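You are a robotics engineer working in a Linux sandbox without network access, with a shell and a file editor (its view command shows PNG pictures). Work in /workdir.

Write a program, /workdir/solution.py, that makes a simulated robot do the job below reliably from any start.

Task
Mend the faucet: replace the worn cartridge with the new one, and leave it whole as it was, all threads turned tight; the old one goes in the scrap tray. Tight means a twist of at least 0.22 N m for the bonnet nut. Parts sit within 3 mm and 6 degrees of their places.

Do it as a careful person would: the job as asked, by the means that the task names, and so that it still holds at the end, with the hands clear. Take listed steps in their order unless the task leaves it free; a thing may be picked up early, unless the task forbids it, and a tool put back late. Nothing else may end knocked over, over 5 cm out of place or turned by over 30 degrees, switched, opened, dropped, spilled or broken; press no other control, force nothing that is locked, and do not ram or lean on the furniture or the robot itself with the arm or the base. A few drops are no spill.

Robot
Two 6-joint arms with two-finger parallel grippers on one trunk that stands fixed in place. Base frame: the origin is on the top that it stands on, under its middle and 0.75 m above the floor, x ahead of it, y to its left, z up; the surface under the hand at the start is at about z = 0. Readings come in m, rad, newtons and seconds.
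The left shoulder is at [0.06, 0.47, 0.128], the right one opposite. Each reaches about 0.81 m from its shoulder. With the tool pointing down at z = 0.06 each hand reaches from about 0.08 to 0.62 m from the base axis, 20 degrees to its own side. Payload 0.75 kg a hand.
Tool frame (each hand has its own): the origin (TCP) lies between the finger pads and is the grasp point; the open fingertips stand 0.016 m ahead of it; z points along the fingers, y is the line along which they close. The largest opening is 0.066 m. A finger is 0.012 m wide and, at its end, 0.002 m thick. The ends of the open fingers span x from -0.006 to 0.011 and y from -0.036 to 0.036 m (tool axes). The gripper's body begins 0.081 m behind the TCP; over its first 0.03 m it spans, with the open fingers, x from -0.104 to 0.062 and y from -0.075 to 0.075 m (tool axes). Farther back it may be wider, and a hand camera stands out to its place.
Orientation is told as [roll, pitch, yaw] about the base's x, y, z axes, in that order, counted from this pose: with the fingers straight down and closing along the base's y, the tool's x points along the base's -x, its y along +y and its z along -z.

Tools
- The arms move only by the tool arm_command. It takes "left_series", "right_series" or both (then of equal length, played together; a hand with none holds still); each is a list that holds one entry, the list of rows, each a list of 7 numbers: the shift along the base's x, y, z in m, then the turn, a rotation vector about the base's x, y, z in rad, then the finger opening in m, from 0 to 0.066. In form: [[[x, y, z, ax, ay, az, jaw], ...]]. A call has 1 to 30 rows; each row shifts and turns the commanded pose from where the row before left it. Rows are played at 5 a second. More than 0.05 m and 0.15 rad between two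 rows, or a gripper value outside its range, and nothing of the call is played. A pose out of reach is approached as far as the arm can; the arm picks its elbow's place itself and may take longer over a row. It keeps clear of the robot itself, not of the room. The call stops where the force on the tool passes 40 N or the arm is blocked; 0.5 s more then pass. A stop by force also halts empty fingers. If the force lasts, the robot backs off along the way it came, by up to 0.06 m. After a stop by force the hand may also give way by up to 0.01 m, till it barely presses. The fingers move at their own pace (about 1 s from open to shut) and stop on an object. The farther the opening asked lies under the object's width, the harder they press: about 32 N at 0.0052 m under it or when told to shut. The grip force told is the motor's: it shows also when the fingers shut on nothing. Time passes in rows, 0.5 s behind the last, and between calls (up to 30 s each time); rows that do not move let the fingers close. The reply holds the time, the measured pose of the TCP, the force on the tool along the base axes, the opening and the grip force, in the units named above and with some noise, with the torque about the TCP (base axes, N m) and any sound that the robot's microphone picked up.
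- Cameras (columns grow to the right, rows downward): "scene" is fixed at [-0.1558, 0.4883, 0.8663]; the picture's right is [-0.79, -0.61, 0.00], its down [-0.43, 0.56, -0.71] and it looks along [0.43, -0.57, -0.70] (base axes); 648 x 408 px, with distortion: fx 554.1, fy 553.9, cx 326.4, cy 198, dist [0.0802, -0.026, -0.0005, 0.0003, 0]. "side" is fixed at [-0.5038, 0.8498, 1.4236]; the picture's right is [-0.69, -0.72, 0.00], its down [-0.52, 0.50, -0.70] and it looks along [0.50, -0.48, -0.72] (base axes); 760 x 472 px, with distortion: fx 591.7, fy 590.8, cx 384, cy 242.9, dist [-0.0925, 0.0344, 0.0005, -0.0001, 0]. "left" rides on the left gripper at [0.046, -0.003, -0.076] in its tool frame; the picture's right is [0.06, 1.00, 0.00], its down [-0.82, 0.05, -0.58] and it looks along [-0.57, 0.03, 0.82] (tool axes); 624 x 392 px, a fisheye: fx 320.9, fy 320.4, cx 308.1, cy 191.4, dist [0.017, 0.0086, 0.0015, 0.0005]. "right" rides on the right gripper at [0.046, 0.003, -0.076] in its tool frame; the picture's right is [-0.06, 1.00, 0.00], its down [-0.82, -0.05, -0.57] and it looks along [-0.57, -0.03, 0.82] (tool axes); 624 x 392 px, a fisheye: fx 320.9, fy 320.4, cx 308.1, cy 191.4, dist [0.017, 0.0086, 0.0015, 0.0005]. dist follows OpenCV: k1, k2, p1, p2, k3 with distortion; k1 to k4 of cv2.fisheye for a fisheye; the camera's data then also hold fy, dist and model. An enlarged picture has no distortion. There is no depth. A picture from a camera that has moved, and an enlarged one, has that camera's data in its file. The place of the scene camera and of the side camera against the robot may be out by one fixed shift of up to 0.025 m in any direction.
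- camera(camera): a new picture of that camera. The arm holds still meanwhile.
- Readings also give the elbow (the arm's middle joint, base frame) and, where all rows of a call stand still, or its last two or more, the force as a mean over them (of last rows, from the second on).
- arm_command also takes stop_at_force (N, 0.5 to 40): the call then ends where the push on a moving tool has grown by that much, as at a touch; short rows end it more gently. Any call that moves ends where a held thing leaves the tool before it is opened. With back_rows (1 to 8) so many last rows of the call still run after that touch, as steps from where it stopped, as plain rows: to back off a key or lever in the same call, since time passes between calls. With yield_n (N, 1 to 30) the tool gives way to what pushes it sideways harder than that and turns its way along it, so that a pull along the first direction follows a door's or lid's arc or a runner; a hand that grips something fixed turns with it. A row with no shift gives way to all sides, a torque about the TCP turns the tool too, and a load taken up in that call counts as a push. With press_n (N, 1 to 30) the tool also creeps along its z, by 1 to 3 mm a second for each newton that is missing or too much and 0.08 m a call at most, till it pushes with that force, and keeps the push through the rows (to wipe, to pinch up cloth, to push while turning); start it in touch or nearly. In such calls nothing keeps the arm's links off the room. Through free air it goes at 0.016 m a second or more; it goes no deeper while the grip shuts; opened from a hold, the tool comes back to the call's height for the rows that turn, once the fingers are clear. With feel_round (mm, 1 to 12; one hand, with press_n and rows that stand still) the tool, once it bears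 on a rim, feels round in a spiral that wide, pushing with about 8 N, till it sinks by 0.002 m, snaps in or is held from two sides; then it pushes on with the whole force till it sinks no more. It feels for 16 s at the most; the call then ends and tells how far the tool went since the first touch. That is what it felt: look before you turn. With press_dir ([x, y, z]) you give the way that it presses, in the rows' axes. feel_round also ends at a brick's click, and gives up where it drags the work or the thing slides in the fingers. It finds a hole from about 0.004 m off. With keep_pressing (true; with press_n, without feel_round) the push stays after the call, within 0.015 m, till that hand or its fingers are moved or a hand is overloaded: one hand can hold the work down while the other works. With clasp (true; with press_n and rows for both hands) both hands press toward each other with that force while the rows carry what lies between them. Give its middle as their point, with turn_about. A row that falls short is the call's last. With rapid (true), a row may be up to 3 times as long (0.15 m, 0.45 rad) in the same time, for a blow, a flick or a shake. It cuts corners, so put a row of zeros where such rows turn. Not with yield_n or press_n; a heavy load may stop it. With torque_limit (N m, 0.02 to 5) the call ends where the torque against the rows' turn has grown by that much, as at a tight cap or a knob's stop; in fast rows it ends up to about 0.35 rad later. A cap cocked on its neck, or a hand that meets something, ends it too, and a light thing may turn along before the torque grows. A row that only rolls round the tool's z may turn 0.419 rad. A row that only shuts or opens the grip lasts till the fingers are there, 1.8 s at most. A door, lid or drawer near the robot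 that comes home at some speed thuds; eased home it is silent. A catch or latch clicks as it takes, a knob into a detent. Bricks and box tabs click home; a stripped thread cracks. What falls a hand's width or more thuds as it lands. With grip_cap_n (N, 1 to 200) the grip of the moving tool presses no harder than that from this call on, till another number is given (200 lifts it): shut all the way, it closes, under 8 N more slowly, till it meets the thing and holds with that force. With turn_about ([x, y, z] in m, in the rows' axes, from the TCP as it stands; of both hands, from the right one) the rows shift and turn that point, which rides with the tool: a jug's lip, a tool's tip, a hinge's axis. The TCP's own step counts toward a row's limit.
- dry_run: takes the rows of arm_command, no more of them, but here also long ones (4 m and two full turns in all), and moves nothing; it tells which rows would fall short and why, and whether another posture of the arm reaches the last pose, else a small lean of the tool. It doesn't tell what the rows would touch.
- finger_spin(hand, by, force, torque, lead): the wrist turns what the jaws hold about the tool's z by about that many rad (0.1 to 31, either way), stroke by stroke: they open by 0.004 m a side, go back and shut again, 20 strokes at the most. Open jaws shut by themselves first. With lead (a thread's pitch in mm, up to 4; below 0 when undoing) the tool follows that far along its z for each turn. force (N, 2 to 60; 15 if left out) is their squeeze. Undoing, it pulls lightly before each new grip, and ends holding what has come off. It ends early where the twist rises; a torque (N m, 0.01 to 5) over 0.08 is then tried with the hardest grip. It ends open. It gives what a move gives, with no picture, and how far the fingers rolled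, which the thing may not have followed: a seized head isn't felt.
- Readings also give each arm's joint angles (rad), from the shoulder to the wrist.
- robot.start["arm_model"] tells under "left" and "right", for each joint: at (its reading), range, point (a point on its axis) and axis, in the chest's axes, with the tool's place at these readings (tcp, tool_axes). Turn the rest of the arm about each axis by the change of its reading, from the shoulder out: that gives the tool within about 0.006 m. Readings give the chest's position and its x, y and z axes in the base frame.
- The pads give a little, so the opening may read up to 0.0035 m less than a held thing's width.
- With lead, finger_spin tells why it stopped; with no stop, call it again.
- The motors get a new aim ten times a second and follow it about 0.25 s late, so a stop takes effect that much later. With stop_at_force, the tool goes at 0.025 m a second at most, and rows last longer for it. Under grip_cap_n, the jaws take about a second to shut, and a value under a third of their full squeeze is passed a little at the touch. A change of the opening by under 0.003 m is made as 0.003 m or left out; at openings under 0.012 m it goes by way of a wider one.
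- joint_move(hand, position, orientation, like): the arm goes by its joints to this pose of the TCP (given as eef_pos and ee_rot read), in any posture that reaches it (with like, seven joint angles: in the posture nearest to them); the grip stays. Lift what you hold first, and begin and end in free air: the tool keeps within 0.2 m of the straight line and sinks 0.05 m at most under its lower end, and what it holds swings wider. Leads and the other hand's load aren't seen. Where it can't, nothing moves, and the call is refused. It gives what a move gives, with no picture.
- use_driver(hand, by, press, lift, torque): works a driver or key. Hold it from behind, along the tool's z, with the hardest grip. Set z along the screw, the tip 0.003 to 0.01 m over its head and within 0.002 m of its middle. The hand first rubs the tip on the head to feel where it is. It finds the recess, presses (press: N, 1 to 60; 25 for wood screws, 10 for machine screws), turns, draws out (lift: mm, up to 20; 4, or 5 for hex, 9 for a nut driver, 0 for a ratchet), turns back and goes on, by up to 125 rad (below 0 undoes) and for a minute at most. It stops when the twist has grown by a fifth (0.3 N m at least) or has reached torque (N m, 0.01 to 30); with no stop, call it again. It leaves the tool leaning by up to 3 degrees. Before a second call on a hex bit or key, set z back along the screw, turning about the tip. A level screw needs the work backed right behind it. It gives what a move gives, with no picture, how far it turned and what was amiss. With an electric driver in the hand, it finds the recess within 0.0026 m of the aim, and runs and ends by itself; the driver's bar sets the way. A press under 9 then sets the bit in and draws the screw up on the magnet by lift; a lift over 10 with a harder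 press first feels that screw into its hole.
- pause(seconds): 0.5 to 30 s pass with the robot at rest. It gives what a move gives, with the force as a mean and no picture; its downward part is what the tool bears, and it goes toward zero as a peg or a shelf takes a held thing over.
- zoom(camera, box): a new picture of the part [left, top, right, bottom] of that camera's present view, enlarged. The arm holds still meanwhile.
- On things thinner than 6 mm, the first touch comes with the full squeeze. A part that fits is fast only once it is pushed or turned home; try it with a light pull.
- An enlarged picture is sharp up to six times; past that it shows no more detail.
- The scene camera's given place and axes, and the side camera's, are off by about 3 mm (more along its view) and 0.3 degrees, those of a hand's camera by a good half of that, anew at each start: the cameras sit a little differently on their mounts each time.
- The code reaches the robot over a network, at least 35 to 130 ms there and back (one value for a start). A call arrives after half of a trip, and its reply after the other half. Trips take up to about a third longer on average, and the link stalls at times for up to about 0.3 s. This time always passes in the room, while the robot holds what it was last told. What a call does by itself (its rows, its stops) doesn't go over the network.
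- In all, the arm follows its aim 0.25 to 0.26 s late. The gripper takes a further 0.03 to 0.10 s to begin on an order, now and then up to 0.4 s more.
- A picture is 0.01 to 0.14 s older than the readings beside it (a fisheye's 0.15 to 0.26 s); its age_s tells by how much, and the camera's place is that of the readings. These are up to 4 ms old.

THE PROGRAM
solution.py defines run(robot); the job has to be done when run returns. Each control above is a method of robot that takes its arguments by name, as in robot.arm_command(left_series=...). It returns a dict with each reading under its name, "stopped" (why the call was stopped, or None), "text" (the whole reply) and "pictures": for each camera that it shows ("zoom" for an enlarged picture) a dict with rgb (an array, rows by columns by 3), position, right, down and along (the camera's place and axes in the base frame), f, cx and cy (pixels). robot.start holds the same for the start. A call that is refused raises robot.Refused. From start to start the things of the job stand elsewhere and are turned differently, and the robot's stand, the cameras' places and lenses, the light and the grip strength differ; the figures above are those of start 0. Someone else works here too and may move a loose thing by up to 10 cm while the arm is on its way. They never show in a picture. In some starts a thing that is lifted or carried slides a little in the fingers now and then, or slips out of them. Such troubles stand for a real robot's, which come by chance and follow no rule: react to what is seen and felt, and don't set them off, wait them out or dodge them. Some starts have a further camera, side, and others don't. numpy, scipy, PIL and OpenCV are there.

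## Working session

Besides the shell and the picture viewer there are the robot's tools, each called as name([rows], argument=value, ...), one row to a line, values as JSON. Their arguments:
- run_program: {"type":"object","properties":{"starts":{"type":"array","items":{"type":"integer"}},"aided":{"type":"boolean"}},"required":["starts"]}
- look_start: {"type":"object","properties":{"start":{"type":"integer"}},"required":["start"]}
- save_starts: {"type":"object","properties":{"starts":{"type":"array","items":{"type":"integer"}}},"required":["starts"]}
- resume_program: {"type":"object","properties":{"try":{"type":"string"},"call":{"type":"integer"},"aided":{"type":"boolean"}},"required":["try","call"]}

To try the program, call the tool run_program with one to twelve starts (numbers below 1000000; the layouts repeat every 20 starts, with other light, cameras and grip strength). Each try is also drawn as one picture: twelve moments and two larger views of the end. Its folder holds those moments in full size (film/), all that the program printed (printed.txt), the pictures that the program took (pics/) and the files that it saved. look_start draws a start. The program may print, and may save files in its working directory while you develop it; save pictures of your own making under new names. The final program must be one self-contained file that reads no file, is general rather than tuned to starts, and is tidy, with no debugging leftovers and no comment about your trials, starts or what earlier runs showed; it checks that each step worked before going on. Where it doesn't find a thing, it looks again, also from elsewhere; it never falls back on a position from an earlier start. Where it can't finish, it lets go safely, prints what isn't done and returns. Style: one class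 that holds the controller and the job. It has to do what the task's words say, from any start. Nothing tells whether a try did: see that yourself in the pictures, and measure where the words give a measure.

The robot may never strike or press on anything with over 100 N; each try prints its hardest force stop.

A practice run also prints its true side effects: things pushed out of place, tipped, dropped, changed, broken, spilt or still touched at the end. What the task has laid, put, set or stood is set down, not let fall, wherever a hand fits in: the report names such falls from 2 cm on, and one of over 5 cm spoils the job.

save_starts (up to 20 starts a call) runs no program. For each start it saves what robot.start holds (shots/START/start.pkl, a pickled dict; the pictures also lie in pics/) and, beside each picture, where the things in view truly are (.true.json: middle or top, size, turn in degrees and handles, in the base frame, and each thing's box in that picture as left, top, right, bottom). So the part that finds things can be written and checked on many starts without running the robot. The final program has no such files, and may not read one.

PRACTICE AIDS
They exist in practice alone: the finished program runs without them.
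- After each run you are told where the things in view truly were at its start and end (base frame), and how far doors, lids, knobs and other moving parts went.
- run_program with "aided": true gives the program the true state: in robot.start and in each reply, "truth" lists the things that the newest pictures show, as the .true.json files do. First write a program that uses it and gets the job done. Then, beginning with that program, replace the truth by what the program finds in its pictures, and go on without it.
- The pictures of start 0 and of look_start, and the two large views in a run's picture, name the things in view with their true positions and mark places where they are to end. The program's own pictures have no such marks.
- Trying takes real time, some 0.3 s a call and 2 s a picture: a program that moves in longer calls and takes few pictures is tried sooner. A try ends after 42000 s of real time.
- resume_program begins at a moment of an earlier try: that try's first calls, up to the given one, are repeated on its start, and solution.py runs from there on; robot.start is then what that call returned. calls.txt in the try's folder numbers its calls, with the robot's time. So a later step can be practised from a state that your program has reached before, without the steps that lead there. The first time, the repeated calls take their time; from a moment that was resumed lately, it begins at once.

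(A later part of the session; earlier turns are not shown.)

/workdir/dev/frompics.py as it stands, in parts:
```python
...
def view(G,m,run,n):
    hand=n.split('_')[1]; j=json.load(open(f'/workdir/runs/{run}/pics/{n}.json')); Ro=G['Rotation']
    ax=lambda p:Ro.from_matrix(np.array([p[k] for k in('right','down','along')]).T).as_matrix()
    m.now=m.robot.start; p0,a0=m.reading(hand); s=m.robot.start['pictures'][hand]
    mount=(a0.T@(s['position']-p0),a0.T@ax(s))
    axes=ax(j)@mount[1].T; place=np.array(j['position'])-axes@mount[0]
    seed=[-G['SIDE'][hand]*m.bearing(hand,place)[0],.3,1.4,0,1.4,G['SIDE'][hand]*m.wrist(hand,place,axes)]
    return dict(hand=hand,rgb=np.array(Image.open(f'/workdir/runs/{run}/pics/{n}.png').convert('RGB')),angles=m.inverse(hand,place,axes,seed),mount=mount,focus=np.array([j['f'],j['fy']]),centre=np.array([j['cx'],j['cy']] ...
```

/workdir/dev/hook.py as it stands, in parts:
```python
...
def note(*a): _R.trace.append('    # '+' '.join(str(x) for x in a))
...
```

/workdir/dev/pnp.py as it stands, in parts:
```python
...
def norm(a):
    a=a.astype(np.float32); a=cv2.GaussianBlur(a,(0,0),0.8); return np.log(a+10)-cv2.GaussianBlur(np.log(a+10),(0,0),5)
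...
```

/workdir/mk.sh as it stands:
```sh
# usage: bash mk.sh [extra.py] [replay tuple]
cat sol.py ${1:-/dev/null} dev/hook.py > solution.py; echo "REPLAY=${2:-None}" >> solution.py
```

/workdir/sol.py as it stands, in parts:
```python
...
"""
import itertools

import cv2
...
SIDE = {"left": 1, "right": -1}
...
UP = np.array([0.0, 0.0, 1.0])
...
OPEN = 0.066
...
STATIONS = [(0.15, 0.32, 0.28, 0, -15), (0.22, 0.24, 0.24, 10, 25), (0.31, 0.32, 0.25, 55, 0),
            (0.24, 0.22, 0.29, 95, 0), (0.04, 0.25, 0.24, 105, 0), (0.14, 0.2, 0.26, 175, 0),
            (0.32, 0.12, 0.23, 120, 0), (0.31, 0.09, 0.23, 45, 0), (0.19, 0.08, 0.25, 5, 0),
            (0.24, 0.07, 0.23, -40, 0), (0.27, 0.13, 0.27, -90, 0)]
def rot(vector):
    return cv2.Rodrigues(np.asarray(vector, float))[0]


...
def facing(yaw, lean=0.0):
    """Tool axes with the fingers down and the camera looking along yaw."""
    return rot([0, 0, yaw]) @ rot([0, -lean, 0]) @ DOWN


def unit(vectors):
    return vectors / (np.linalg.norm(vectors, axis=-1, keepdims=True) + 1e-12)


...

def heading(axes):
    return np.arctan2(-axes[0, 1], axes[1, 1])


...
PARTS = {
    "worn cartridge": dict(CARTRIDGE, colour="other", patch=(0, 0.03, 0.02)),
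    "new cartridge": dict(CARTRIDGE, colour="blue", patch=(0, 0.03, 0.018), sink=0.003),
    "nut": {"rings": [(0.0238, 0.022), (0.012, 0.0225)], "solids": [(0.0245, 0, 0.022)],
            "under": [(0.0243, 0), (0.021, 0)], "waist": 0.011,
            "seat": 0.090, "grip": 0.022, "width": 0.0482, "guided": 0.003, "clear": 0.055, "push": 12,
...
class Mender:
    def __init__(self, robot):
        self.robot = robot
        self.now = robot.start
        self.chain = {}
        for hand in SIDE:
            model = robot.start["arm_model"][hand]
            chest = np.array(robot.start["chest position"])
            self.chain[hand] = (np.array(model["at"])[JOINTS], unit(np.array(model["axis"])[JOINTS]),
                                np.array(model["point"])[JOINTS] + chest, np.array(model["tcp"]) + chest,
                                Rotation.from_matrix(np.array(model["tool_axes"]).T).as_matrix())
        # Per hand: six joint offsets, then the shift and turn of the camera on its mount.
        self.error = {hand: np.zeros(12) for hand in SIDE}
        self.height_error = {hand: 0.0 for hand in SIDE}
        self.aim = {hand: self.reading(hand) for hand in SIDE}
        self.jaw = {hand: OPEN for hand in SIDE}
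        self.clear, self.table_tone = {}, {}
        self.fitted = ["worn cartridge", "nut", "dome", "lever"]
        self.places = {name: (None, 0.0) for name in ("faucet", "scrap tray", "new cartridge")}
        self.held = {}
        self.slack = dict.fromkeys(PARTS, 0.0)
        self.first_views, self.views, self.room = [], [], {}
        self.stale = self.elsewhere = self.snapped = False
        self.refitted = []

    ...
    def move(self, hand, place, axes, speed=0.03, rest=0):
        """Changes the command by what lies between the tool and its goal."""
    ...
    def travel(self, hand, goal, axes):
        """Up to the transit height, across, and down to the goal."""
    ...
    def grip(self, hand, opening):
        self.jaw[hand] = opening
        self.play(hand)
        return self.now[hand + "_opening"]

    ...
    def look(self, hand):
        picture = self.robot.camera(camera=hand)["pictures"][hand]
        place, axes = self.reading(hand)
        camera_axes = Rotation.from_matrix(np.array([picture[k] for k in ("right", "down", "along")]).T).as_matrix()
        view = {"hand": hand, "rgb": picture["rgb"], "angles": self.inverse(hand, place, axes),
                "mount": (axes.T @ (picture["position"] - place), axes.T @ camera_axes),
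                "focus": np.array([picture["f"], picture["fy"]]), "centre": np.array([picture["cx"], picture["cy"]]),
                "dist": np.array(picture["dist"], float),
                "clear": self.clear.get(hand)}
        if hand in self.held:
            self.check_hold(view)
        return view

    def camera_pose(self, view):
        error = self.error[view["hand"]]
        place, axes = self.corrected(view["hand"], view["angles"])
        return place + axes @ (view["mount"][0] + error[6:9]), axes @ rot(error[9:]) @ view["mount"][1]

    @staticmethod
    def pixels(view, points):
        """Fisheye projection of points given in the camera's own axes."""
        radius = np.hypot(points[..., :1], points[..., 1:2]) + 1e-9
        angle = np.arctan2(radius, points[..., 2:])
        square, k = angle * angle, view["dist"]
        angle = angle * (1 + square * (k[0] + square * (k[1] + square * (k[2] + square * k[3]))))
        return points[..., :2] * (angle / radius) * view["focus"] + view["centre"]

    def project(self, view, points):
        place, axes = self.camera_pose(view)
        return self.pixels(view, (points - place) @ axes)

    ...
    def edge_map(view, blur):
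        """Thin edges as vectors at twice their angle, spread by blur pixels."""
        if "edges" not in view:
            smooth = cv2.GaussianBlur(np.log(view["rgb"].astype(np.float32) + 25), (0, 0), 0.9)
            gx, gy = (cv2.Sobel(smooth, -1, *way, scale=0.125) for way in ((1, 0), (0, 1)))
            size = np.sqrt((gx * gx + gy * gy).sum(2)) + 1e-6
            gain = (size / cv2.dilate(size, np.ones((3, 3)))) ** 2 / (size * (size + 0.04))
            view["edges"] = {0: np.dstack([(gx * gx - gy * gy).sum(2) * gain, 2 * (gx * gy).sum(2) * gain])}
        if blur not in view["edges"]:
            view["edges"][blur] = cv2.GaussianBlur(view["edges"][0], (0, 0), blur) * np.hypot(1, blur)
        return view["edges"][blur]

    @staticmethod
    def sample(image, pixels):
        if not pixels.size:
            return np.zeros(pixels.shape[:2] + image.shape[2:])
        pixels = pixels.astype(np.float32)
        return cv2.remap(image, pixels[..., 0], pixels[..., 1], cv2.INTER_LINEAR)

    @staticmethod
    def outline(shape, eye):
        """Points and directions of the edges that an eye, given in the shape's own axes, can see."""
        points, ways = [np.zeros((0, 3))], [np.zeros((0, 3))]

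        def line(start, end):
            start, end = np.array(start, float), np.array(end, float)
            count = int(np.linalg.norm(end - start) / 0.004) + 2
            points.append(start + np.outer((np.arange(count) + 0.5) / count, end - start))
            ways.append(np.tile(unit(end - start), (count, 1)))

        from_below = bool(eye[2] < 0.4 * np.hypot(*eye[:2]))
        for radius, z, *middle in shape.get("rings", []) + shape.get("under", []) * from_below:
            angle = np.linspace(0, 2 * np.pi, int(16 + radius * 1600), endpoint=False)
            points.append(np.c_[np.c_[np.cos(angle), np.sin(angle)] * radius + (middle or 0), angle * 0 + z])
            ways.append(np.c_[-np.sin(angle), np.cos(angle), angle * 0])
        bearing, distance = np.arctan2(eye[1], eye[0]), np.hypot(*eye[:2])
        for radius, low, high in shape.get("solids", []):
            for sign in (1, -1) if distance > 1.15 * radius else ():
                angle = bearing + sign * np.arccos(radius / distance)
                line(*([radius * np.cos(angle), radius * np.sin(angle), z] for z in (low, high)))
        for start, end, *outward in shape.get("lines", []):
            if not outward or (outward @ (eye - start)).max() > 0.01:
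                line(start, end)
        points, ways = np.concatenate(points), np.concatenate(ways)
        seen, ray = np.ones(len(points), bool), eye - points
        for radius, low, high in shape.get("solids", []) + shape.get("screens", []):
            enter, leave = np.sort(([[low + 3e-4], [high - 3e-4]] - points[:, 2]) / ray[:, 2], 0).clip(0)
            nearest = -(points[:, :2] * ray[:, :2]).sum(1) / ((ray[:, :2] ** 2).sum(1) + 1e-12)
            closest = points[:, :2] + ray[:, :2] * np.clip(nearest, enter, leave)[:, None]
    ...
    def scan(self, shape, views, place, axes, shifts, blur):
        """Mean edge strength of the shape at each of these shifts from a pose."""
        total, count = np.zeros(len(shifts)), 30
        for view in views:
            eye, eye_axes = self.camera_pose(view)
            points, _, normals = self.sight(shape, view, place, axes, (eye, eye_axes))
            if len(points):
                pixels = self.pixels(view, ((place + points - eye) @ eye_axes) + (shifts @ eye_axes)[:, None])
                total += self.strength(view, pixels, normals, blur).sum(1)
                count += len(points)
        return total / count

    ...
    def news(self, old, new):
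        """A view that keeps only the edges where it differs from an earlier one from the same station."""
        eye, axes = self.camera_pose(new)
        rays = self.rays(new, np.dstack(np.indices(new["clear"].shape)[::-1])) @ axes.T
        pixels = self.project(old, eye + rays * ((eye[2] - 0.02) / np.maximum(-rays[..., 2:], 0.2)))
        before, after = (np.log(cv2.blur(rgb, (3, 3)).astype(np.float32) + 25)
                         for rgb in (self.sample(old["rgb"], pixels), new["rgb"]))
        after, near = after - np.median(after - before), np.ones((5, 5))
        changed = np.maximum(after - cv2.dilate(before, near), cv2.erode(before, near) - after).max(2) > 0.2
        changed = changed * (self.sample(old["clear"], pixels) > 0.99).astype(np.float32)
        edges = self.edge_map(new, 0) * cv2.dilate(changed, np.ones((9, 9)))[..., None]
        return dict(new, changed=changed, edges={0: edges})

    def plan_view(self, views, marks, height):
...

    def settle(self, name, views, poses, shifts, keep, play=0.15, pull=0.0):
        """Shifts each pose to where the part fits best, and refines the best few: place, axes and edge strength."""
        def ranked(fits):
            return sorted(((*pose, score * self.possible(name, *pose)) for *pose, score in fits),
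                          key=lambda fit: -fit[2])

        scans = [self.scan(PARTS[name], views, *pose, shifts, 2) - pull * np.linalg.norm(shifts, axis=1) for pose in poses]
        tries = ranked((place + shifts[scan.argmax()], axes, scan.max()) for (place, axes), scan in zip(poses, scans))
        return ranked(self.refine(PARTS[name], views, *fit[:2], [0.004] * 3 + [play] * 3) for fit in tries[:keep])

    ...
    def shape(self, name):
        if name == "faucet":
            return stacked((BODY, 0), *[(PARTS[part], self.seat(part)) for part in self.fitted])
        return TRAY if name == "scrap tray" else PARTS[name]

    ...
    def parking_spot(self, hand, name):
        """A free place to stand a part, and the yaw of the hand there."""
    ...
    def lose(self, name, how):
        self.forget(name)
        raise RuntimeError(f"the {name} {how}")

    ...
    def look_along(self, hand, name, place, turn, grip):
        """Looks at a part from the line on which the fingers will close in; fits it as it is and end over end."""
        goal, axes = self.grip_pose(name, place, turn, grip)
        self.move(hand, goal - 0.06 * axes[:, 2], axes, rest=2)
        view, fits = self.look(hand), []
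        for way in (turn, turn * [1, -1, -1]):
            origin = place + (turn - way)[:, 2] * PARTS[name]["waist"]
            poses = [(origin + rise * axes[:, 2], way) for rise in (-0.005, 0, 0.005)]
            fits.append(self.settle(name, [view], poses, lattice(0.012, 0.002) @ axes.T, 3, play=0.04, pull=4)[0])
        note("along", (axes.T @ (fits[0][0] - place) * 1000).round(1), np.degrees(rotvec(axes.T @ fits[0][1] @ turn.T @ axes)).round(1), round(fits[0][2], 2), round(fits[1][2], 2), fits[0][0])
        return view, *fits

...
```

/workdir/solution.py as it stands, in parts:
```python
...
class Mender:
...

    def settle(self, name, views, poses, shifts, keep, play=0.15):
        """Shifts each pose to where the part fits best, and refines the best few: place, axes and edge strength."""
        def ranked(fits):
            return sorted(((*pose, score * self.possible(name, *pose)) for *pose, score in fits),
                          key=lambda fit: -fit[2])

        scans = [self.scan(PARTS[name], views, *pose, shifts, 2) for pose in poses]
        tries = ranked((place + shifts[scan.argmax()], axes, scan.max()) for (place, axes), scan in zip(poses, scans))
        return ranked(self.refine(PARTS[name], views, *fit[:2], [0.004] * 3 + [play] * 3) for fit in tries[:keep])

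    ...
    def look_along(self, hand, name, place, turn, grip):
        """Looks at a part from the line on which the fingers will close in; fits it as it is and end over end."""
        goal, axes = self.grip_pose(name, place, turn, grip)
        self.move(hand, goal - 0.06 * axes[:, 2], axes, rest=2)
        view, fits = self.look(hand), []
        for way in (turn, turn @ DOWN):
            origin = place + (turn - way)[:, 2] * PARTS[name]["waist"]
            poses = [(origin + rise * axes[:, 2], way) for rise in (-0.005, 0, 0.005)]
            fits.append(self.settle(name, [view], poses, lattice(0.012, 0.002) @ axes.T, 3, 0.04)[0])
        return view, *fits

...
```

```bash
cd /workdir && python - <<'E'
s=open('sol.py').read()
def rep(old,new):
    global s
    assert s.count(old)==1,old
    s=s.replace(old,new)
rep('''keep, play=0.15, pull=0.0):''','''keep, play=0.15):''')
rep(''' - pull * np.linalg.norm(shifts, axis=1) for pose in poses]''',''' for pose in poses]''')
rep('''3, play=0.04, pull=4)[0])''','''3, 0.04)[0])''')
open('sol.py','w').write(s)
E
cat > dev/d10.py <<'E'
class End(BaseException): pass
class Dev(Mender):
    def put_away(s,h):
        name=s.held[h][0]
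        if name in s.done:
            super().put_away(h); raise End()
        s.done.add(name); q=s.parking_spot(h,name)+[*s.rng.normal(0,.015,2),0]
        s.travel(h,np.r_[q[:2],.2],facing(0))
        s.move(h,np.r_[q[:2],.11],rot([s.rng.choice([-1,1])*s.rng.uniform(.5,.9)*0+SIDE[h]*-s.rng.uniform(.6,1.0),0,0])@facing(0))
        del s.held[h]; s.grip(h,PARTS[name]['width']+.004); s.grip(h,OPEN); note('DROP',name); s.lose(name,'dropped')
    def work(s):
        s.done=set(); s.rng=np.random.default_rng(int(abs(s.now['right_eef_pos'][0]*1e4+s.now['left_joint angles'][3]*1e6)))
        super().work()
E
bash mk.sh dev/d10.py
```

```text
(no output)
```

run_program(starts=[100,101,103,105,106,107,108,109], aided=true)

```text
start 100: the simulator could not run this start; take another

start 101: the simulator could not run this start; take another

start 103: the program did not end by itself; ended at 219 s after 129 calls; force stops 0; side effects: none; picture: runs/033_start103/film.png
truly, at the start (base frame, m): spare faucet middle [0.201, 0.035, 0.05], turned -49.0 degrees; new cartridge middle [0.293, 0.276, 0.042], turned -157.0 degrees; trim dome middle [0.223, 0.054, 0.105], turned -49.0 degrees; mixer lever middle [0.203, 0.037, 0.144], turned -49.0 degrees; scrap tray top [0.324, -0.178, 0.004], turned -79.0 degrees; scrap tray middle [0.324, -0.178, 0.013], turned -79.0 degrees; parts tray middle [0.269, 0.289, 0.005], turned -79.0 degrees; faucet leaflet middle [0.533, 0.071, 0.133], turned -91.0 degrees
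truly, at the end (base frame, m): spare faucet middle [0.202, 0.039, 0.05], turned -47.0 degrees; new cartridge middle [0.293, 0.276, 0.042], turned -157.0 degrees; trim dome middle [0.223, 0.059, 0.105], turned -47.0 degrees; mixer lever middle [0.04, 0.155, 0.015], turned -35.0 degrees; worn cartridge middle [0.223, 0.059, 0.104], turned -47.0 degrees; scrap tray top [0.324, -0.178, 0.004], turned -79.0 degrees; orange t-shirt middle [0.386, 0.553, 0.036], its own corners (two of the hem, then the upper outer ends) [[0.39, 0.474, 0.005], [0.382, 0.546, 0.005], [0.484, 0.602, 0.005], [0.309, 0.498, 0.005]], the middle of its top edge [0.409, 0.637, 0.009], 21% lying open; washing tub middle [0.395, 0.55, 0.035], turned -90.0 degrees; parts tray middle [0.269, 0.289, 0.005], turned -79.0 degrees; scrap tray middle [0.324, -0.178, 0.013], turned -79.0 degrees
Trouble: the lever dropped.

start 105: the simulator could not run this start; take another

start 106: the simulator could not run this start; take another

start 107: the simulator could not run this start; take another

start 108: the simulator could not run this start; take another

start 109: the program did not end by itself; ended at 204 s after 129 calls; force stops 0; side effects: none; picture: runs/033_start109/film.png
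truly, at the start (base frame, m): spare faucet middle [0.345, -0.103, 0.05], turned -116.0 degrees; new cartridge middle [0.381, 0.093, 0.042], turned 47.0 degrees; trim dome middle [0.371, -0.116, 0.105], turned -116.0 degrees; mixer lever middle [0.348, -0.104, 0.144], turned -116.0 degrees; scrap tray top [0.329, -0.339, 0.004], turned -96.0 degrees; orange t-shirt middle [0.436, 0.403, 0.036], its own corners (two of the hem, then the upper outer ends) [[0.44, 0.324, 0.005], [0.432, 0.396, 0.005], [0.534, 0.452, 0.005], [0.359, 0.348, 0.005]], the middle of its top edge [0.459, 0.487, 0.009], 21% lying open; washing tub middle [0.445, 0.4, 0.035], turned -90.0 degrees; scrap tray middle [0.329, -0.339, 0.013], turned -96.0 degrees; faucet leaflet middle [0.579, -0.084, 0.133], turned -89.0 degrees; parts tray middle [0.362, 0.152, 0.005], turned -89.0 degrees
truly, at the end (base frame, m): spare faucet middle [0.345, -0.103, 0.05], turned -116.0 degrees; new cartridge middle [0.381, 0.093, 0.042], turned 47.0 degrees; trim dome middle [0.371, -0.116, 0.105], turned -116.0 degrees; mixer lever middle [0.206, -0.012, 0.018], turned -131.0 degrees; worn cartridge middle [0.371, -0.116, 0.104], turned -116.0 degrees; scrap tray top [0.329, -0.339, 0.004], turned -96.0 degrees; orange t-shirt middle [0.436, 0.403, 0.036], its own corners (two of the hem, then the upper outer ends) [[0.44, 0.324, 0.005], [0.432, 0.396, 0.005], [0.534, 0.452, 0.005], [0.359, 0.348, 0.005]], the middle of its top edge [0.459, 0.487, 0.009], 21% lying open; scrap tray middle [0.329, -0.339, 0.013], turned -96.0 degrees; washing tub middle [0.445, 0.4, 0.035], turned -90.0 degrees
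Trouble: the lever dropped.
```

```bash
cd /workdir; df -h . /tmp | cat; free -m; ps aux --sort=-%cpu | head -8 | cut -c1-200; du -sh runs dev; ls -la runs/033_start103 runs/033_start109; cat runs/033_start103/printed.txt; tail -3 runs/033_start103/calls.txt; ls -d runs/033*; cat /sys/fs/cgroup/memory.max /sys/fs/cgroup/memory.events 2>/dev/null
```

```text
Filesystem      Size  Used Avail Use% Mounted on
/dev/vda        252G  8.5G   73G  11% /
/dev/vda        252G  8.5G   73G  11% /
               total        used        free      shared  buff/cache   available
Mem:            3984         358        3658          13         182        3625
Swap:              0           0           0
USER       PID %CPU %MEM    VSZ   RSS TTY      STAT START   TIME COMMAND
root        51  0.8  0.0      0     0 ?        S    Jan01   5:56 [kswapd0]
root         1  0.7  0.3  66532 14020 ?        S<Ll Jan01   5:02 /process_api --firecracker-init --addr 0.0.0.0:2024 --max-ws-buffer-size 32768 --block-local-connections --log-vsock-port 5002 --contro
root      5902  0.1  0.0      0     0 ?        I    05:25   0:00 [kworker/0:0-virtio_vsock]
root     20167  0.1  0.0      0     0 ?        I    05:32   0:00 [kdamond.0]
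root      5904  0.1  0.0      0     0 ?        I    05:25   0:00 [kworker/1:1-cgroup_pidlist_destroy]
root       356  0.0  0.0      0     0 ?        I<   Jan01   0:27 [kworker/1:1H-kblockd]
6.1G	runs
678M	dev
runs/033_start103:
total 1656
drwxr-xr-x   4 agent agent    4096 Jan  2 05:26 .
drwxr-xr-x 101 agent agent    4096 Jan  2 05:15 ..
-rw-r--r--   1 agent agent    2709 Jan  1  1970 calls.txt
drwxr-xr-x   2 agent agent    4096 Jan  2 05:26 film
-rw-r--r--   1 agent agent 1589488 Jan  1  1970 film.png
drwxr-xr-x   2 agent agent    4096 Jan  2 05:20 pics
-rw-r--r--   1 agent agent      28 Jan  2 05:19 printed.txt
-rw-r--r--   1 agent agent   76637 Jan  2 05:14 solution.py

runs/033_start109:
total 1756
drwxr-xr-x   4 agent agent    4096 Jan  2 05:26 .
drwxr-xr-x 101 agent agent    4096 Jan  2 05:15 ..
-rw-r--r--   1 agent agent    2707 Jan  1  1970 calls.txt
drwxr-xr-x   2 agent agent    4096 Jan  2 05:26 film
-rw-r--r--   1 agent agent 1692779 Jan  1  1970 film.png
drwxr-xr-x   2 agent agent    4096 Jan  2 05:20 pics
-rw-r--r--   1 agent agent      28 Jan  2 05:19 printed.txt
-rw-r--r--   1 agent agent   76637 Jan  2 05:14 solution.py
Trouble: the lever dropped.
127 212.3 s camera
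128 215.4 s arm_command
129 218.8 s arm_command
runs/033_start100
runs/033_start101
runs/033_start103
runs/033_start105
runs/033_start106
runs/033_start107
runs/033_start108
runs/033_start109
```

```bash
cd /workdir && cp sol.py dev/sol_v6.py && python - <<'E'
s=open('sol.py').read()
def rep(old,new):
    global s
    assert s.count(old)==1,old
    s=s.replace(old,new)
rep('import itertools\n','import functools\nimport itertools\n')
rep('''        self.first_views, self.views, self.room = [], [], {}
''','''        self.first_views, self.views, self.edge_maps, self.room = [], [], [], {}
''')
rep('''                "dist": np.array(picture["dist"], float),
                "clear": self.clear.get(hand)}''','''                "dist": [float(k) for k in picture["dist"]], "clear": self.clear.get(hand), "edges": {}}''')
rep('''        radius = np.hypot(points[..., :1], points[..., 1:2]) + 1e-9
        angle = np.arctan2(radius, points[..., 2:])
        square, k = angle * angle, view["dist"]
        angle = angle * (1 + square * (k[0] + square * (k[1] + square * (k[2] + square * k[3]))))
        return points[..., :2] * (angle / radius) * view["focus"] + view["centre"]
''','''        x, y, z = points[..., 0], points[..., 1], points[..., 2]
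        radius = np.sqrt(x * x + y * y) + 1e-9
        angle = np.arctan2(radius, z)
        square, k = angle * angle, view["dist"]
        scale = angle / radius * (1 + square * (k[0] + square * (k[1] + square * (k[2] + square * k[3]))))
        (fx, fy), (cx, cy) = view["focus"].tolist(), view["centre"].tolist()
        return np.stack([x * scale * fx + cx, y * scale * fy + cy], -1)
''')
rep('''    @staticmethod
    def edge_map(view, blur):
        """Thin edges as vectors at twice their angle, spread by blur pixels."""
        if "edges" not in view:
''','''    def edge_map(self, view, blur):
        """Thin edges as vectors at twice their angle, spread by blur pixels; kept for the latest views only."""
        maps = view["edges"]
        if not maps:
''')
rep('''            view["edges"] = {0: np.dstack([(gx * gx - gy * gy).sum(2) * gain, 2 * (gx * gy).sum(2) * gain])}
        if blur not in view["edges"]:
            view["edges"][blur] = cv2.GaussianBlur(view["edges"][0], (0, 0), blur) * np.hypot(1, blur)
        return view["edges"][blur]
''','''            if "changed" in view:
                gain *= cv2.dilate(view["changed"], np.ones((9, 9)))
            maps[0] = np.dstack([(gx * gx - gy * gy).sum(2) * gain, 2 * (gx * gy).sum(2) * gain])
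            self.edge_maps.append(maps)
            if len(self.edge_maps) > len(STATIONS):
                self.edge_maps.pop(0).clear()
        if blur not in maps:
            maps[blur] = cv2.GaussianBlur(maps[0], (0, 0), blur) * (1 + blur ** 2) ** 0.5
        return maps[blur]
''')
rep('''        changed = changed * (self.sample(old["clear"], pixels) > 0.99).astype(np.float32)
        edges = self.edge_map(new, 0) * cv2.dilate(changed, np.ones((9, 9)))[..., None]
        return dict(new, changed=changed, edges={0: edges})
''','''        changed &= self.sample(old["clear"], pixels) > 0.99
        return dict(new, changed=changed.astype(np.uint8), edges={})
''')
rep('''        pixels = pixels.astype(np.float32)
        return cv2.remap(image, pixels[..., 0], pixels[..., 1], cv2.INTER_LINEAR)
''','''        return cv2.remap(image, np.ascontiguousarray(pixels, np.float32), None, cv2.INTER_LINEAR)
''')
rep('''        points, ways = [np.zeros((0, 3))], [np.zeros((0, 3))]

        def line(start, end):
            start, end = np.array(start, float), np.array(end, float)
            count = int(np.linalg.norm(end - start) / 0.004) + 2
            points.append(start + np.outer((np.arange(count) + 0.5) / count, end - start))
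            ways.append(np.tile(unit(end - start), (count, 1)))

        from_below = bool(eye[2] < 0.4 * np.hypot(*eye[:2]))
        for radius, z, *middle in shape.get("rings", []) + shape.get("under", []) * from_below:
            angle = np.linspace(0, 2 * np.pi, int(16 + radius * 1600), endpoint=False)
            points.append(np.c_[np.c_[np.cos(angle), np.sin(angle)] * radius + (middle or 0), angle * 0 + z])
            ways.append(np.c_[-np.sin(angle), np.cos(angle), angle * 0])
        bearing, distance = np.arctan2(eye[1], eye[0]), np.hypot(*eye[:2])
''','''        bearing, distance = np.arctan2(eye[1], eye[0]), np.hypot(*eye[:2])
        from_below = bool(eye[2] < 0.4 * distance)
        edges = [ring_edge(*ring) for ring in shape.get("rings", []) + shape.get("under", []) * from_below]
''')
rep('''                line(*([radius * np.cos(angle), radius * np.sin(angle), z] for z in (low, high)))
''','''                edges.append(line_edge(*((radius * np.cos(angle), radius * np.sin(angle), z) for z in (low, high))))
''')
rep('''                line(start, end)
        points, ways = np.concatenate(points), np.concatenate(ways)
''','''                edges.append(line_edge(tuple(start), tuple(end)))
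        points, ways = map(np.concatenate, zip(*edges))
''')
rep('''def heading(axes):''','''@functools.lru_cache
def ring_edge(radius, z, x=0.0, y=0.0):
    """Points and directions along a level circle."""
    angle = np.linspace(0, 2 * np.pi, int(16 + radius * 1600), endpoint=False)
    outward = np.c_[np.cos(angle), np.sin(angle), 0 * angle]
    return radius * outward + [x, y, z], np.cross(UP, outward)


@functools.lru_cache
def line_edge(start, end):
    """Points and directions along a straight line."""
    span = np.subtract(end, start)
    count = int(np.linalg.norm(span) / 0.004) + 2
    return start + np.outer((np.arange(count) + 0.5) / count, span), np.tile(unit(span), (count, 1))


def heading(axes):''')
rep('''                pixels = self.pixels(view, ((place + points - eye) @ eye_axes) + (shifts @ eye_axes)[:, None])
''','''                seen, moves = (np.float32(offsets @ eye_axes).T for offsets in (place + points - eye, shifts))
                pixels = self.pixels(view, np.moveaxis(seen[:, None] + moves[..., None], 0, -1))
''')
open('sol.py','w').write(s)
E
sed -i "s/dist=np.array(j\['dist'\],float),/dist=[float(k) for k in j['dist']],edges={},/" dev/frompics.py; cd dev; python f6.py p v| cut -c1-150
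```

```text
import       cpu    0.4 peak 91 now 91
views        cpu    0.7 peak 109 now 110
study        cpu    6.6 peak 176 now 134
gauge        cpu   26.0 peak 229 now 218
stock faucet [ 0.3689 -0.0759  0.0003] 0.01 0.36
stock scrap tray [ 0.3702 -0.2955 -0.0043] 0.0 0.47
stock new cartridge [0.3054 0.1452 0.0046] -0.0 0.52
stock        cpu   28.1 peak 242 now 222
stock faucet [ 0.3707 -0.0818  0.0006] -0.04 0.4
stock scrap tray [ 0.37   -0.2956 -0.0044] 0.0 0.44
stock worn cartridge [ 0.372  -0.2973  0.0034] 0.0 0.4
stock2       cpu   29.1 peak 246 now 247
routes       cpu   32.0 peak 265 now 238
spot [ 0.136 -0.028  0.   ] [ 0.1373 -0.0173  0.017 ] 89.0 0.28
spot [0.3   0.148 0.   ] [0.2924 0.1531 0.012 ] 74.0 0.13
spot [ 0.384 -0.172  0.   ] [ 0.3854 -0.1958  0.0381] 100.0 0.16
spot [ 0.384  -0.172   0.0235] [ 0.3525 -0.1819  0.0416] 104.0 0.12
spot [ 0.3707 -0.0818  0.128 ] [ 0.3661 -0.0705  0.1817] 120.0 0.18
spot [ 0.3707 -0.0818  0.138 ] [ 0.3663 -0.1084  0.1657] 131.0 0.16
spot [ 0.3707 -0.0818  0.152 ] [ 0.3694 -0.0772  0.1653] 66.0 0.19
seek         cpu   83.4 peak 265 now 239
[ 0.1373 -0.0173  0.017 ] [0.9894 0.0436 0.1386]
grip left (3, 17) 5.9 0.1 7
grip         cpu   83.6 peak 265 now 245
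         17631585 function calls (17597040 primitive calls) in 51.379 seconds

   Ordered by: internal time
   List reduced from 264 to 14 due to restriction <14>

   ncalls  tottime  percall  cumtime  percall filename:lineno(function)
     8190   10.268    0.001   42.258    0.005 <string>:519(scan)
   122812    6.903    0.000    8.286    0.000 <string>:398(pixels)
    81878    6.841    0.000    6.841    0.000 {remap}
    40978    3.626    0.000    9.010    0.000 <string>:483(outline)
    40812    2.596    0.000    9.702    0.000 <string>:515(strength)
   757837    2.559    0.000    2.559    0.000 {method 'reduce' of 'numpy.ufunc' objects}
   490458    2.237    0.000    2.237    0.000 {Rodrigues}
    34500    1.847    0.000    4.866    0.000 <string>:207(forward)
    40978    1.332    0.000   12.664    0.000 <string>:505(sight)
      336    0.647    0.002    5.105    0.015 <string>:532(refine)
    14910    0.645    0.000    1.822    0.000 <string>:94(hull)
    81724    0.631    0.000    2.397    0.000 <string>:66(line_edge)
```

```bash
cd /workdir && python - <<'E'
s=open('sol.py').read()
def rep(old,new):
    global s
    assert s.count(old)==1,old
    s=s.replace(old,new)
rep('''                seen, moves = (np.float32(offsets @ eye_axes).T for offsets in (place + points - eye, shifts))
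''','''                seen, moves = ((eye_axes.T @ spans.T).astype(np.float32) for spans in (place + points - eye, shifts))
''')
open('sol.py','w').write(s)
E
cd dev; python f6.py v | grep -E 'cpu|^\[' | cut -c1-150; cd ..; awk 'length>120 && !/note\(/{print FNR": "$0}' sol.py; bash mk.sh dev/d10.py
```

```text
import       cpu    0.4 peak 91 now 91
views        cpu    0.7 peak 109 now 109
study        cpu    6.5 peak 176 now 131
gauge        cpu   23.5 peak 229 now 230
stock        cpu   25.5 peak 242 now 221
stock2       cpu   26.4 peak 243 now 244
routes       cpu   29.2 peak 268 now 238
seek         cpu   64.8 peak 268 now 242
[ 0.1373 -0.0173  0.017 ] [0.9894 0.0436 0.1386]
grip         cpu   64.9 peak 268 now 242
160:               "lines": [((-0.022, 0.0096 * y, root), (-0.07, 0.0065 * y, root + 0.009), (0, 0.3 * y, z), (0, y, 0.5 * z))
```

run_program(starts=[100,101,103,105,106,107], aided=true)

```text
start 100: the program ran to its end; ended at 296 s after 178 calls; force stops 0; side effects: none; picture: runs/034_start100/film.png
truly, at the start (base frame, m): spare faucet middle [0.339, -0.077, 0.05], turned -90.0 degrees; new cartridge middle [0.307, 0.145, 0.042], turned 156.0 degrees; trim dome middle [0.368, -0.077, 0.105], turned -90.0 degrees; mixer lever middle [0.342, -0.077, 0.144], turned -90.0 degrees; scrap tray top [0.368, -0.296, 0.004], turned -90.0 degrees; scrap tray middle [0.368, -0.296, 0.013], turned -90.0 degrees; parts tray middle [0.351, 0.206, 0.005], turned -94.0 degrees; faucet leaflet middle [0.566, -0.048, 0.133], turned -87.0 degrees
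truly, at the end (base frame, m): spare faucet middle [0.339, -0.078, 0.05], turned -90.0 degrees; new cartridge middle [0.307, 0.145, 0.042], turned 156.0 degrees; trim dome middle [0.368, -0.078, 0.105], turned -90.0 degrees; mixer lever middle [0.179, -0.15, 0.018], turned -91.0 degrees; worn cartridge middle [0.368, -0.078, 0.104], turned -90.0 degrees; scrap tray top [0.368, -0.296, 0.004], turned -90.0 degrees; scrap tray middle [0.368, -0.296, 0.013], turned -90.0 degrees; orange t-shirt middle [0.436, 0.453, 0.036], its own corners (two of the hem, then the upper outer ends) [[0.44, 0.374, 0.005], [0.432, 0.446, 0.005], [0.534, 0.502, 0.005], [0.359, 0.398, 0.005]], the middle of its top edge [0.459, 0.537, 0.009], 21% lying open; washing tub middle [0.445, 0.45, 0.035], turned -90.0 degrees; faucet leaflet middle [0.566, -0.048, 0.133], turned -87.0 degrees; parts tray middle [0.351, 0.206, 0.005], turned -94.0 degrees
Trouble: the lever dropped.
179 <run_path>.End

start 101: the program ran to its end; ended at 1191 s after 585 calls; force stops 0; side effects: scrap tray was pushed out of place; picture: runs/034_start101/film.png
truly, at the start (base frame, m): spare faucet middle [0.177, -0.023, 0.05], turned -62.0 degrees; new cartridge middle [0.225, 0.183, 0.042], turned 123.0 degrees; trim dome middle [0.204, -0.009, 0.105], turned -62.0 degrees; mixer lever middle [0.18, -0.021, 0.144], turned -62.0 degrees; scrap tray top [0.26, -0.23, 0.004], turned -78.0 degrees; faucet leaflet middle [0.463, 0.023, 0.133], turned -92.0 degrees; scrap tray middle [0.26, -0.23, 0.013], turned -78.0 degrees; parts tray middle [0.26, 0.245, 0.005], turned -90.0 degrees
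truly, at the end (base frame, m): spare faucet middle [0.177, -0.023, 0.05], turned -62.0 degrees; new cartridge middle [0.225, 0.183, 0.042], turned 123.0 degrees; trim dome middle [0.204, -0.009, 0.105], turned -62.0 degrees; bonnet nut middle [0.204, -0.009, 0.102], turned -62.0 degrees; mixer lever middle [0.194, -0.175, 0.015], turned 19.0 degrees; worn cartridge middle [0.204, -0.009, 0.104], turned -62.0 degrees; scrap tray top [0.249, -0.281, 0.004], turned -89.0 degrees; orange t-shirt middle [0.336, 0.503, 0.036], its own corners (two of the hem, then the upper outer ends) [[0.34, 0.424, 0.005], [0.332, 0.496, 0.005], [0.434, 0.552, 0.005], [0.259, 0.448, 0.005]], the middle of its top edge [0.359, 0.587, 0.009], 21% lying open; washing tub middle [0.345, 0.5, 0.035], turned -90.0 degrees; scrap tray middle [0.249, -0.281, 0.013], turned -89.0 degrees; parts tray middle [0.26, 0.245, 0.005], turned -90.0 degrees
Trouble: the lever slipped out of the fingers.
Trouble: the lever could not be gripped.
Trouble: the lever could not be gripped.
Trouble: the lever could not be gripped.
Trouble: the lever could not be gripped.
Trouble: the lever could not be gripped.
Trouble: the lever could not be gripped.
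Not done: remove the lever, remove the dome, remove the nut, remove the worn cartridge, fit the new cartridge, fit the nut, fit the dome, fit the lever

start 103: the program ran to its end; ended at 385 s after 244 calls; force stops 0; side effects: none; picture: runs/034_start103/film.png
truly, at the start (base frame, m): spare faucet middle [0.201, 0.035, 0.05], turned -49.0 degrees; new cartridge middle [0.293, 0.276, 0.042], turned -157.0 degrees; trim dome middle [0.223, 0.054, 0.105], turned -49.0 degrees; mixer lever middle [0.203, 0.037, 0.144], turned -49.0 degrees; scrap tray top [0.324, -0.178, 0.004], turned -79.0 degrees; scrap tray middle [0.324, -0.178, 0.013], turned -79.0 degrees; parts tray middle [0.269, 0.289, 0.005], turned -79.0 degrees; faucet leaflet middle [0.533, 0.071, 0.133], turned -91.0 degrees
truly, at the end (base frame, m): spare faucet middle [0.201, 0.038, 0.05], turned -47.0 degrees; new cartridge middle [0.293, 0.276, 0.042], turned -157.0 degrees; trim dome middle [0.223, 0.059, 0.105], turned -47.0 degrees; mixer lever middle [0.093, 0.184, 0.018], turned -90.0 degrees; worn cartridge middle [0.223, 0.059, 0.104], turned -47.0 degrees; scrap tray top [0.324, -0.178, 0.004], turned -79.0 degrees; parts tray middle [0.269, 0.289, 0.005], turned -79.0 degrees; scrap tray middle [0.324, -0.178, 0.013], turned -79.0 degrees; faucet leaflet middle [0.533, 0.071, 0.133], turned -91.0 degrees
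Trouble: the lever dropped.
245 <run_path>.End

start 105: the program ran to its end; ended at 284 s after 172 calls; force stops 0; side effects: none; picture: runs/034_start105/film.png
truly, at the start (base frame, m): spare faucet middle [0.273, -0.017, 0.05], turned -53.0 degrees; new cartridge middle [0.401, 0.205, 0.042], turned -4.0 degrees; trim dome middle [0.296, 0.001, 0.105], turned -53.0 degrees; mixer lever middle [0.275, -0.015, 0.144], turned -53.0 degrees; scrap tray top [0.365, -0.267, 0.004], turned -79.0 degrees; scrap tray middle [0.365, -0.267, 0.013], turned -79.0 degrees; parts tray middle [0.341, 0.242, 0.005], turned -90.0 degrees; faucet leaflet middle [0.573, -0.025, 0.133], turned -88.0 degrees
truly, at the end (base frame, m): spare faucet middle [0.273, -0.017, 0.05], turned -53.0 degrees; new cartridge middle [0.401, 0.205, 0.042], turned -4.0 degrees; trim dome middle [0.296, 0.001, 0.105], turned -53.0 degrees; mixer lever middle [0.179, -0.155, 0.018], turned -93.0 degrees; worn cartridge middle [0.296, 0.001, 0.104], turned -53.0 degrees; scrap tray top [0.365, -0.267, 0.004], turned -79.0 degrees; scrap tray middle [0.365, -0.267, 0.013], turned -79.0 degrees; orange t-shirt middle [0.436, 0.503, 0.036], its own corners (two of the hem, then the upper outer ends) [[0.44, 0.424, 0.005], [0.432, 0.496, 0.005], [0.534, 0.552, 0.005], [0.359, 0.448, 0.005]], the middle of its top edge [0.459, 0.587, 0.009], 21% lying open; washing tub middle [0.445, 0.5, 0.035], turned -90.0 degrees; faucet leaflet middle [0.573, -0.025, 0.133], turned -88.0 degrees; parts tray middle [0.341, 0.242, 0.005], turned -90.0 degrees
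Trouble: the lever dropped.
173 <run_path>.End

start 106: the program ran to its end; ended at 970 s after 490 calls; force stops 3, the hardest at 51 N; side effects: none; picture: runs/034_start106/film.png
truly, at the start (base frame, m): spare faucet middle [0.296, -0.104, 0.05], turned -114.0 degrees; new cartridge middle [0.348, 0.1, 0.042], turned 136.0 degrees; trim dome middle [0.323, -0.116, 0.105], turned -114.0 degrees; mixer lever middle [0.299, -0.105, 0.144], turned -114.0 degrees; scrap tray top [0.371, -0.347, 0.004], turned -85.0 degrees; parts tray middle [0.345, 0.153, 0.005], turned -89.0 degrees; scrap tray middle [0.371, -0.347, 0.013], turned -85.0 degrees; faucet leaflet middle [0.579, -0.104, 0.133], turned -85.0 degrees
truly, at the end (base frame, m): spare faucet middle [0.296, -0.104, 0.05], turned -114.0 degrees; new cartridge middle [0.348, 0.1, 0.042], turned 136.0 degrees; trim dome middle [0.323, -0.116, 0.105], turned -114.0 degrees; mixer lever middle [0.18, -0.153, 0.018], turned 32.0 degrees; worn cartridge middle [0.323, -0.116, 0.104], turned -114.0 degrees; scrap tray top [0.371, -0.347, 0.004], turned -85.0 degrees; scrap tray middle [0.371, -0.347, 0.013], turned -85.0 degrees; orange t-shirt middle [0.436, 0.403, 0.036], its own corners (two of the hem, then the upper outer ends) [[0.44, 0.324, 0.005], [0.432, 0.396, 0.005], [0.534, 0.452, 0.005], [0.359, 0.348, 0.005]], the middle of its top edge [0.459, 0.487, 0.009], 21% lying open; washing tub middle [0.445, 0.4, 0.035], turned -90.0 degrees; parts tray middle [0.345, 0.153, 0.005], turned -89.0 degrees
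Trouble: the lever dropped.
Trouble: the right hand was stopped on its way.
Trouble: the lever could not be gripped.
Trouble: the right hand was stopped on its way.
Trouble: the right hand was stopped on its way.
Trouble: the lever could not be gripped.
Trouble: the lever could not be gripped.
Not done: remove the lever, remove the dome, remove the nut, remove the worn cartridge, fit the new cartridge, fit the nut, fit the dome, fit the lever

start 107: the program ran to its end; ended at 908 s after 477 calls; force stops 5, the hardest at 45 N; side effects: none; picture: runs/034_start107/film.png
truly, at the start (base frame, m): spare faucet middle [0.179, -0.044, 0.05], turned -91.0 degrees; new cartridge middle [0.236, 0.129, 0.042], turned 146.0 degrees; trim dome middle [0.208, -0.045, 0.105], turned -91.0 degrees; mixer lever middle [0.182, -0.044, 0.144], turned -91.0 degrees; scrap tray top [0.238, -0.299, 0.004], turned -101.0 degrees; faucet leaflet middle [0.464, -0.013, 0.133], turned -92.0 degrees; scrap tray middle [0.238, -0.299, 0.013], turned -101.0 degrees; parts tray middle [0.26, 0.195, 0.005], turned -90.0 degrees
truly, at the end (base frame, m): spare faucet middle [0.179, -0.045, 0.05], turned -91.0 degrees; new cartridge middle [0.236, 0.129, 0.042], turned 146.0 degrees; trim dome middle [0.208, -0.045, 0.105], turned -91.0 degrees; bonnet nut middle [0.208, -0.045, 0.102], turned -91.0 degrees; mixer lever middle [0.009, -0.145, 0.015], turned 61.0 degrees; worn cartridge middle [0.208, -0.045, 0.104], turned -91.0 degrees; scrap tray top [0.238, -0.299, 0.004], turned -101.0 degrees; orange t-shirt middle [0.336, 0.453, 0.036], its own corners (two of the hem, then the upper outer ends) [[0.34, 0.374, 0.005], [0.332, 0.446, 0.005],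 [0.434, 0.502, 0.005], [0.259, 0.398, 0.005]], the middle of its top edge [0.359, 0.537, 0.009], 21% lying open; washing tub middle [0.345, 0.45, 0.035], turned -90.0 degrees; scrap tray middle [0.238, -0.299, 0.013], turned -101.0 degrees; parts tray middle [0.26, 0.195, 0.005], turned -90.0 degrees
Trouble: the lever dropped.
Trouble: the right hand was stopped on its way.
Trouble: the lever could not be gripped.
Trouble: the right hand was stopped on its way.
Trouble: the right hand was stopped on its way.
Trouble: the right hand was stopped on its way.
Trouble: the right hand was stopped on its way.
Not done: remove the lever, remove the dome, remove the nut, remove the worn cartridge, fit the new cartridge, fit the nut, fit the dome, fit the lever
```

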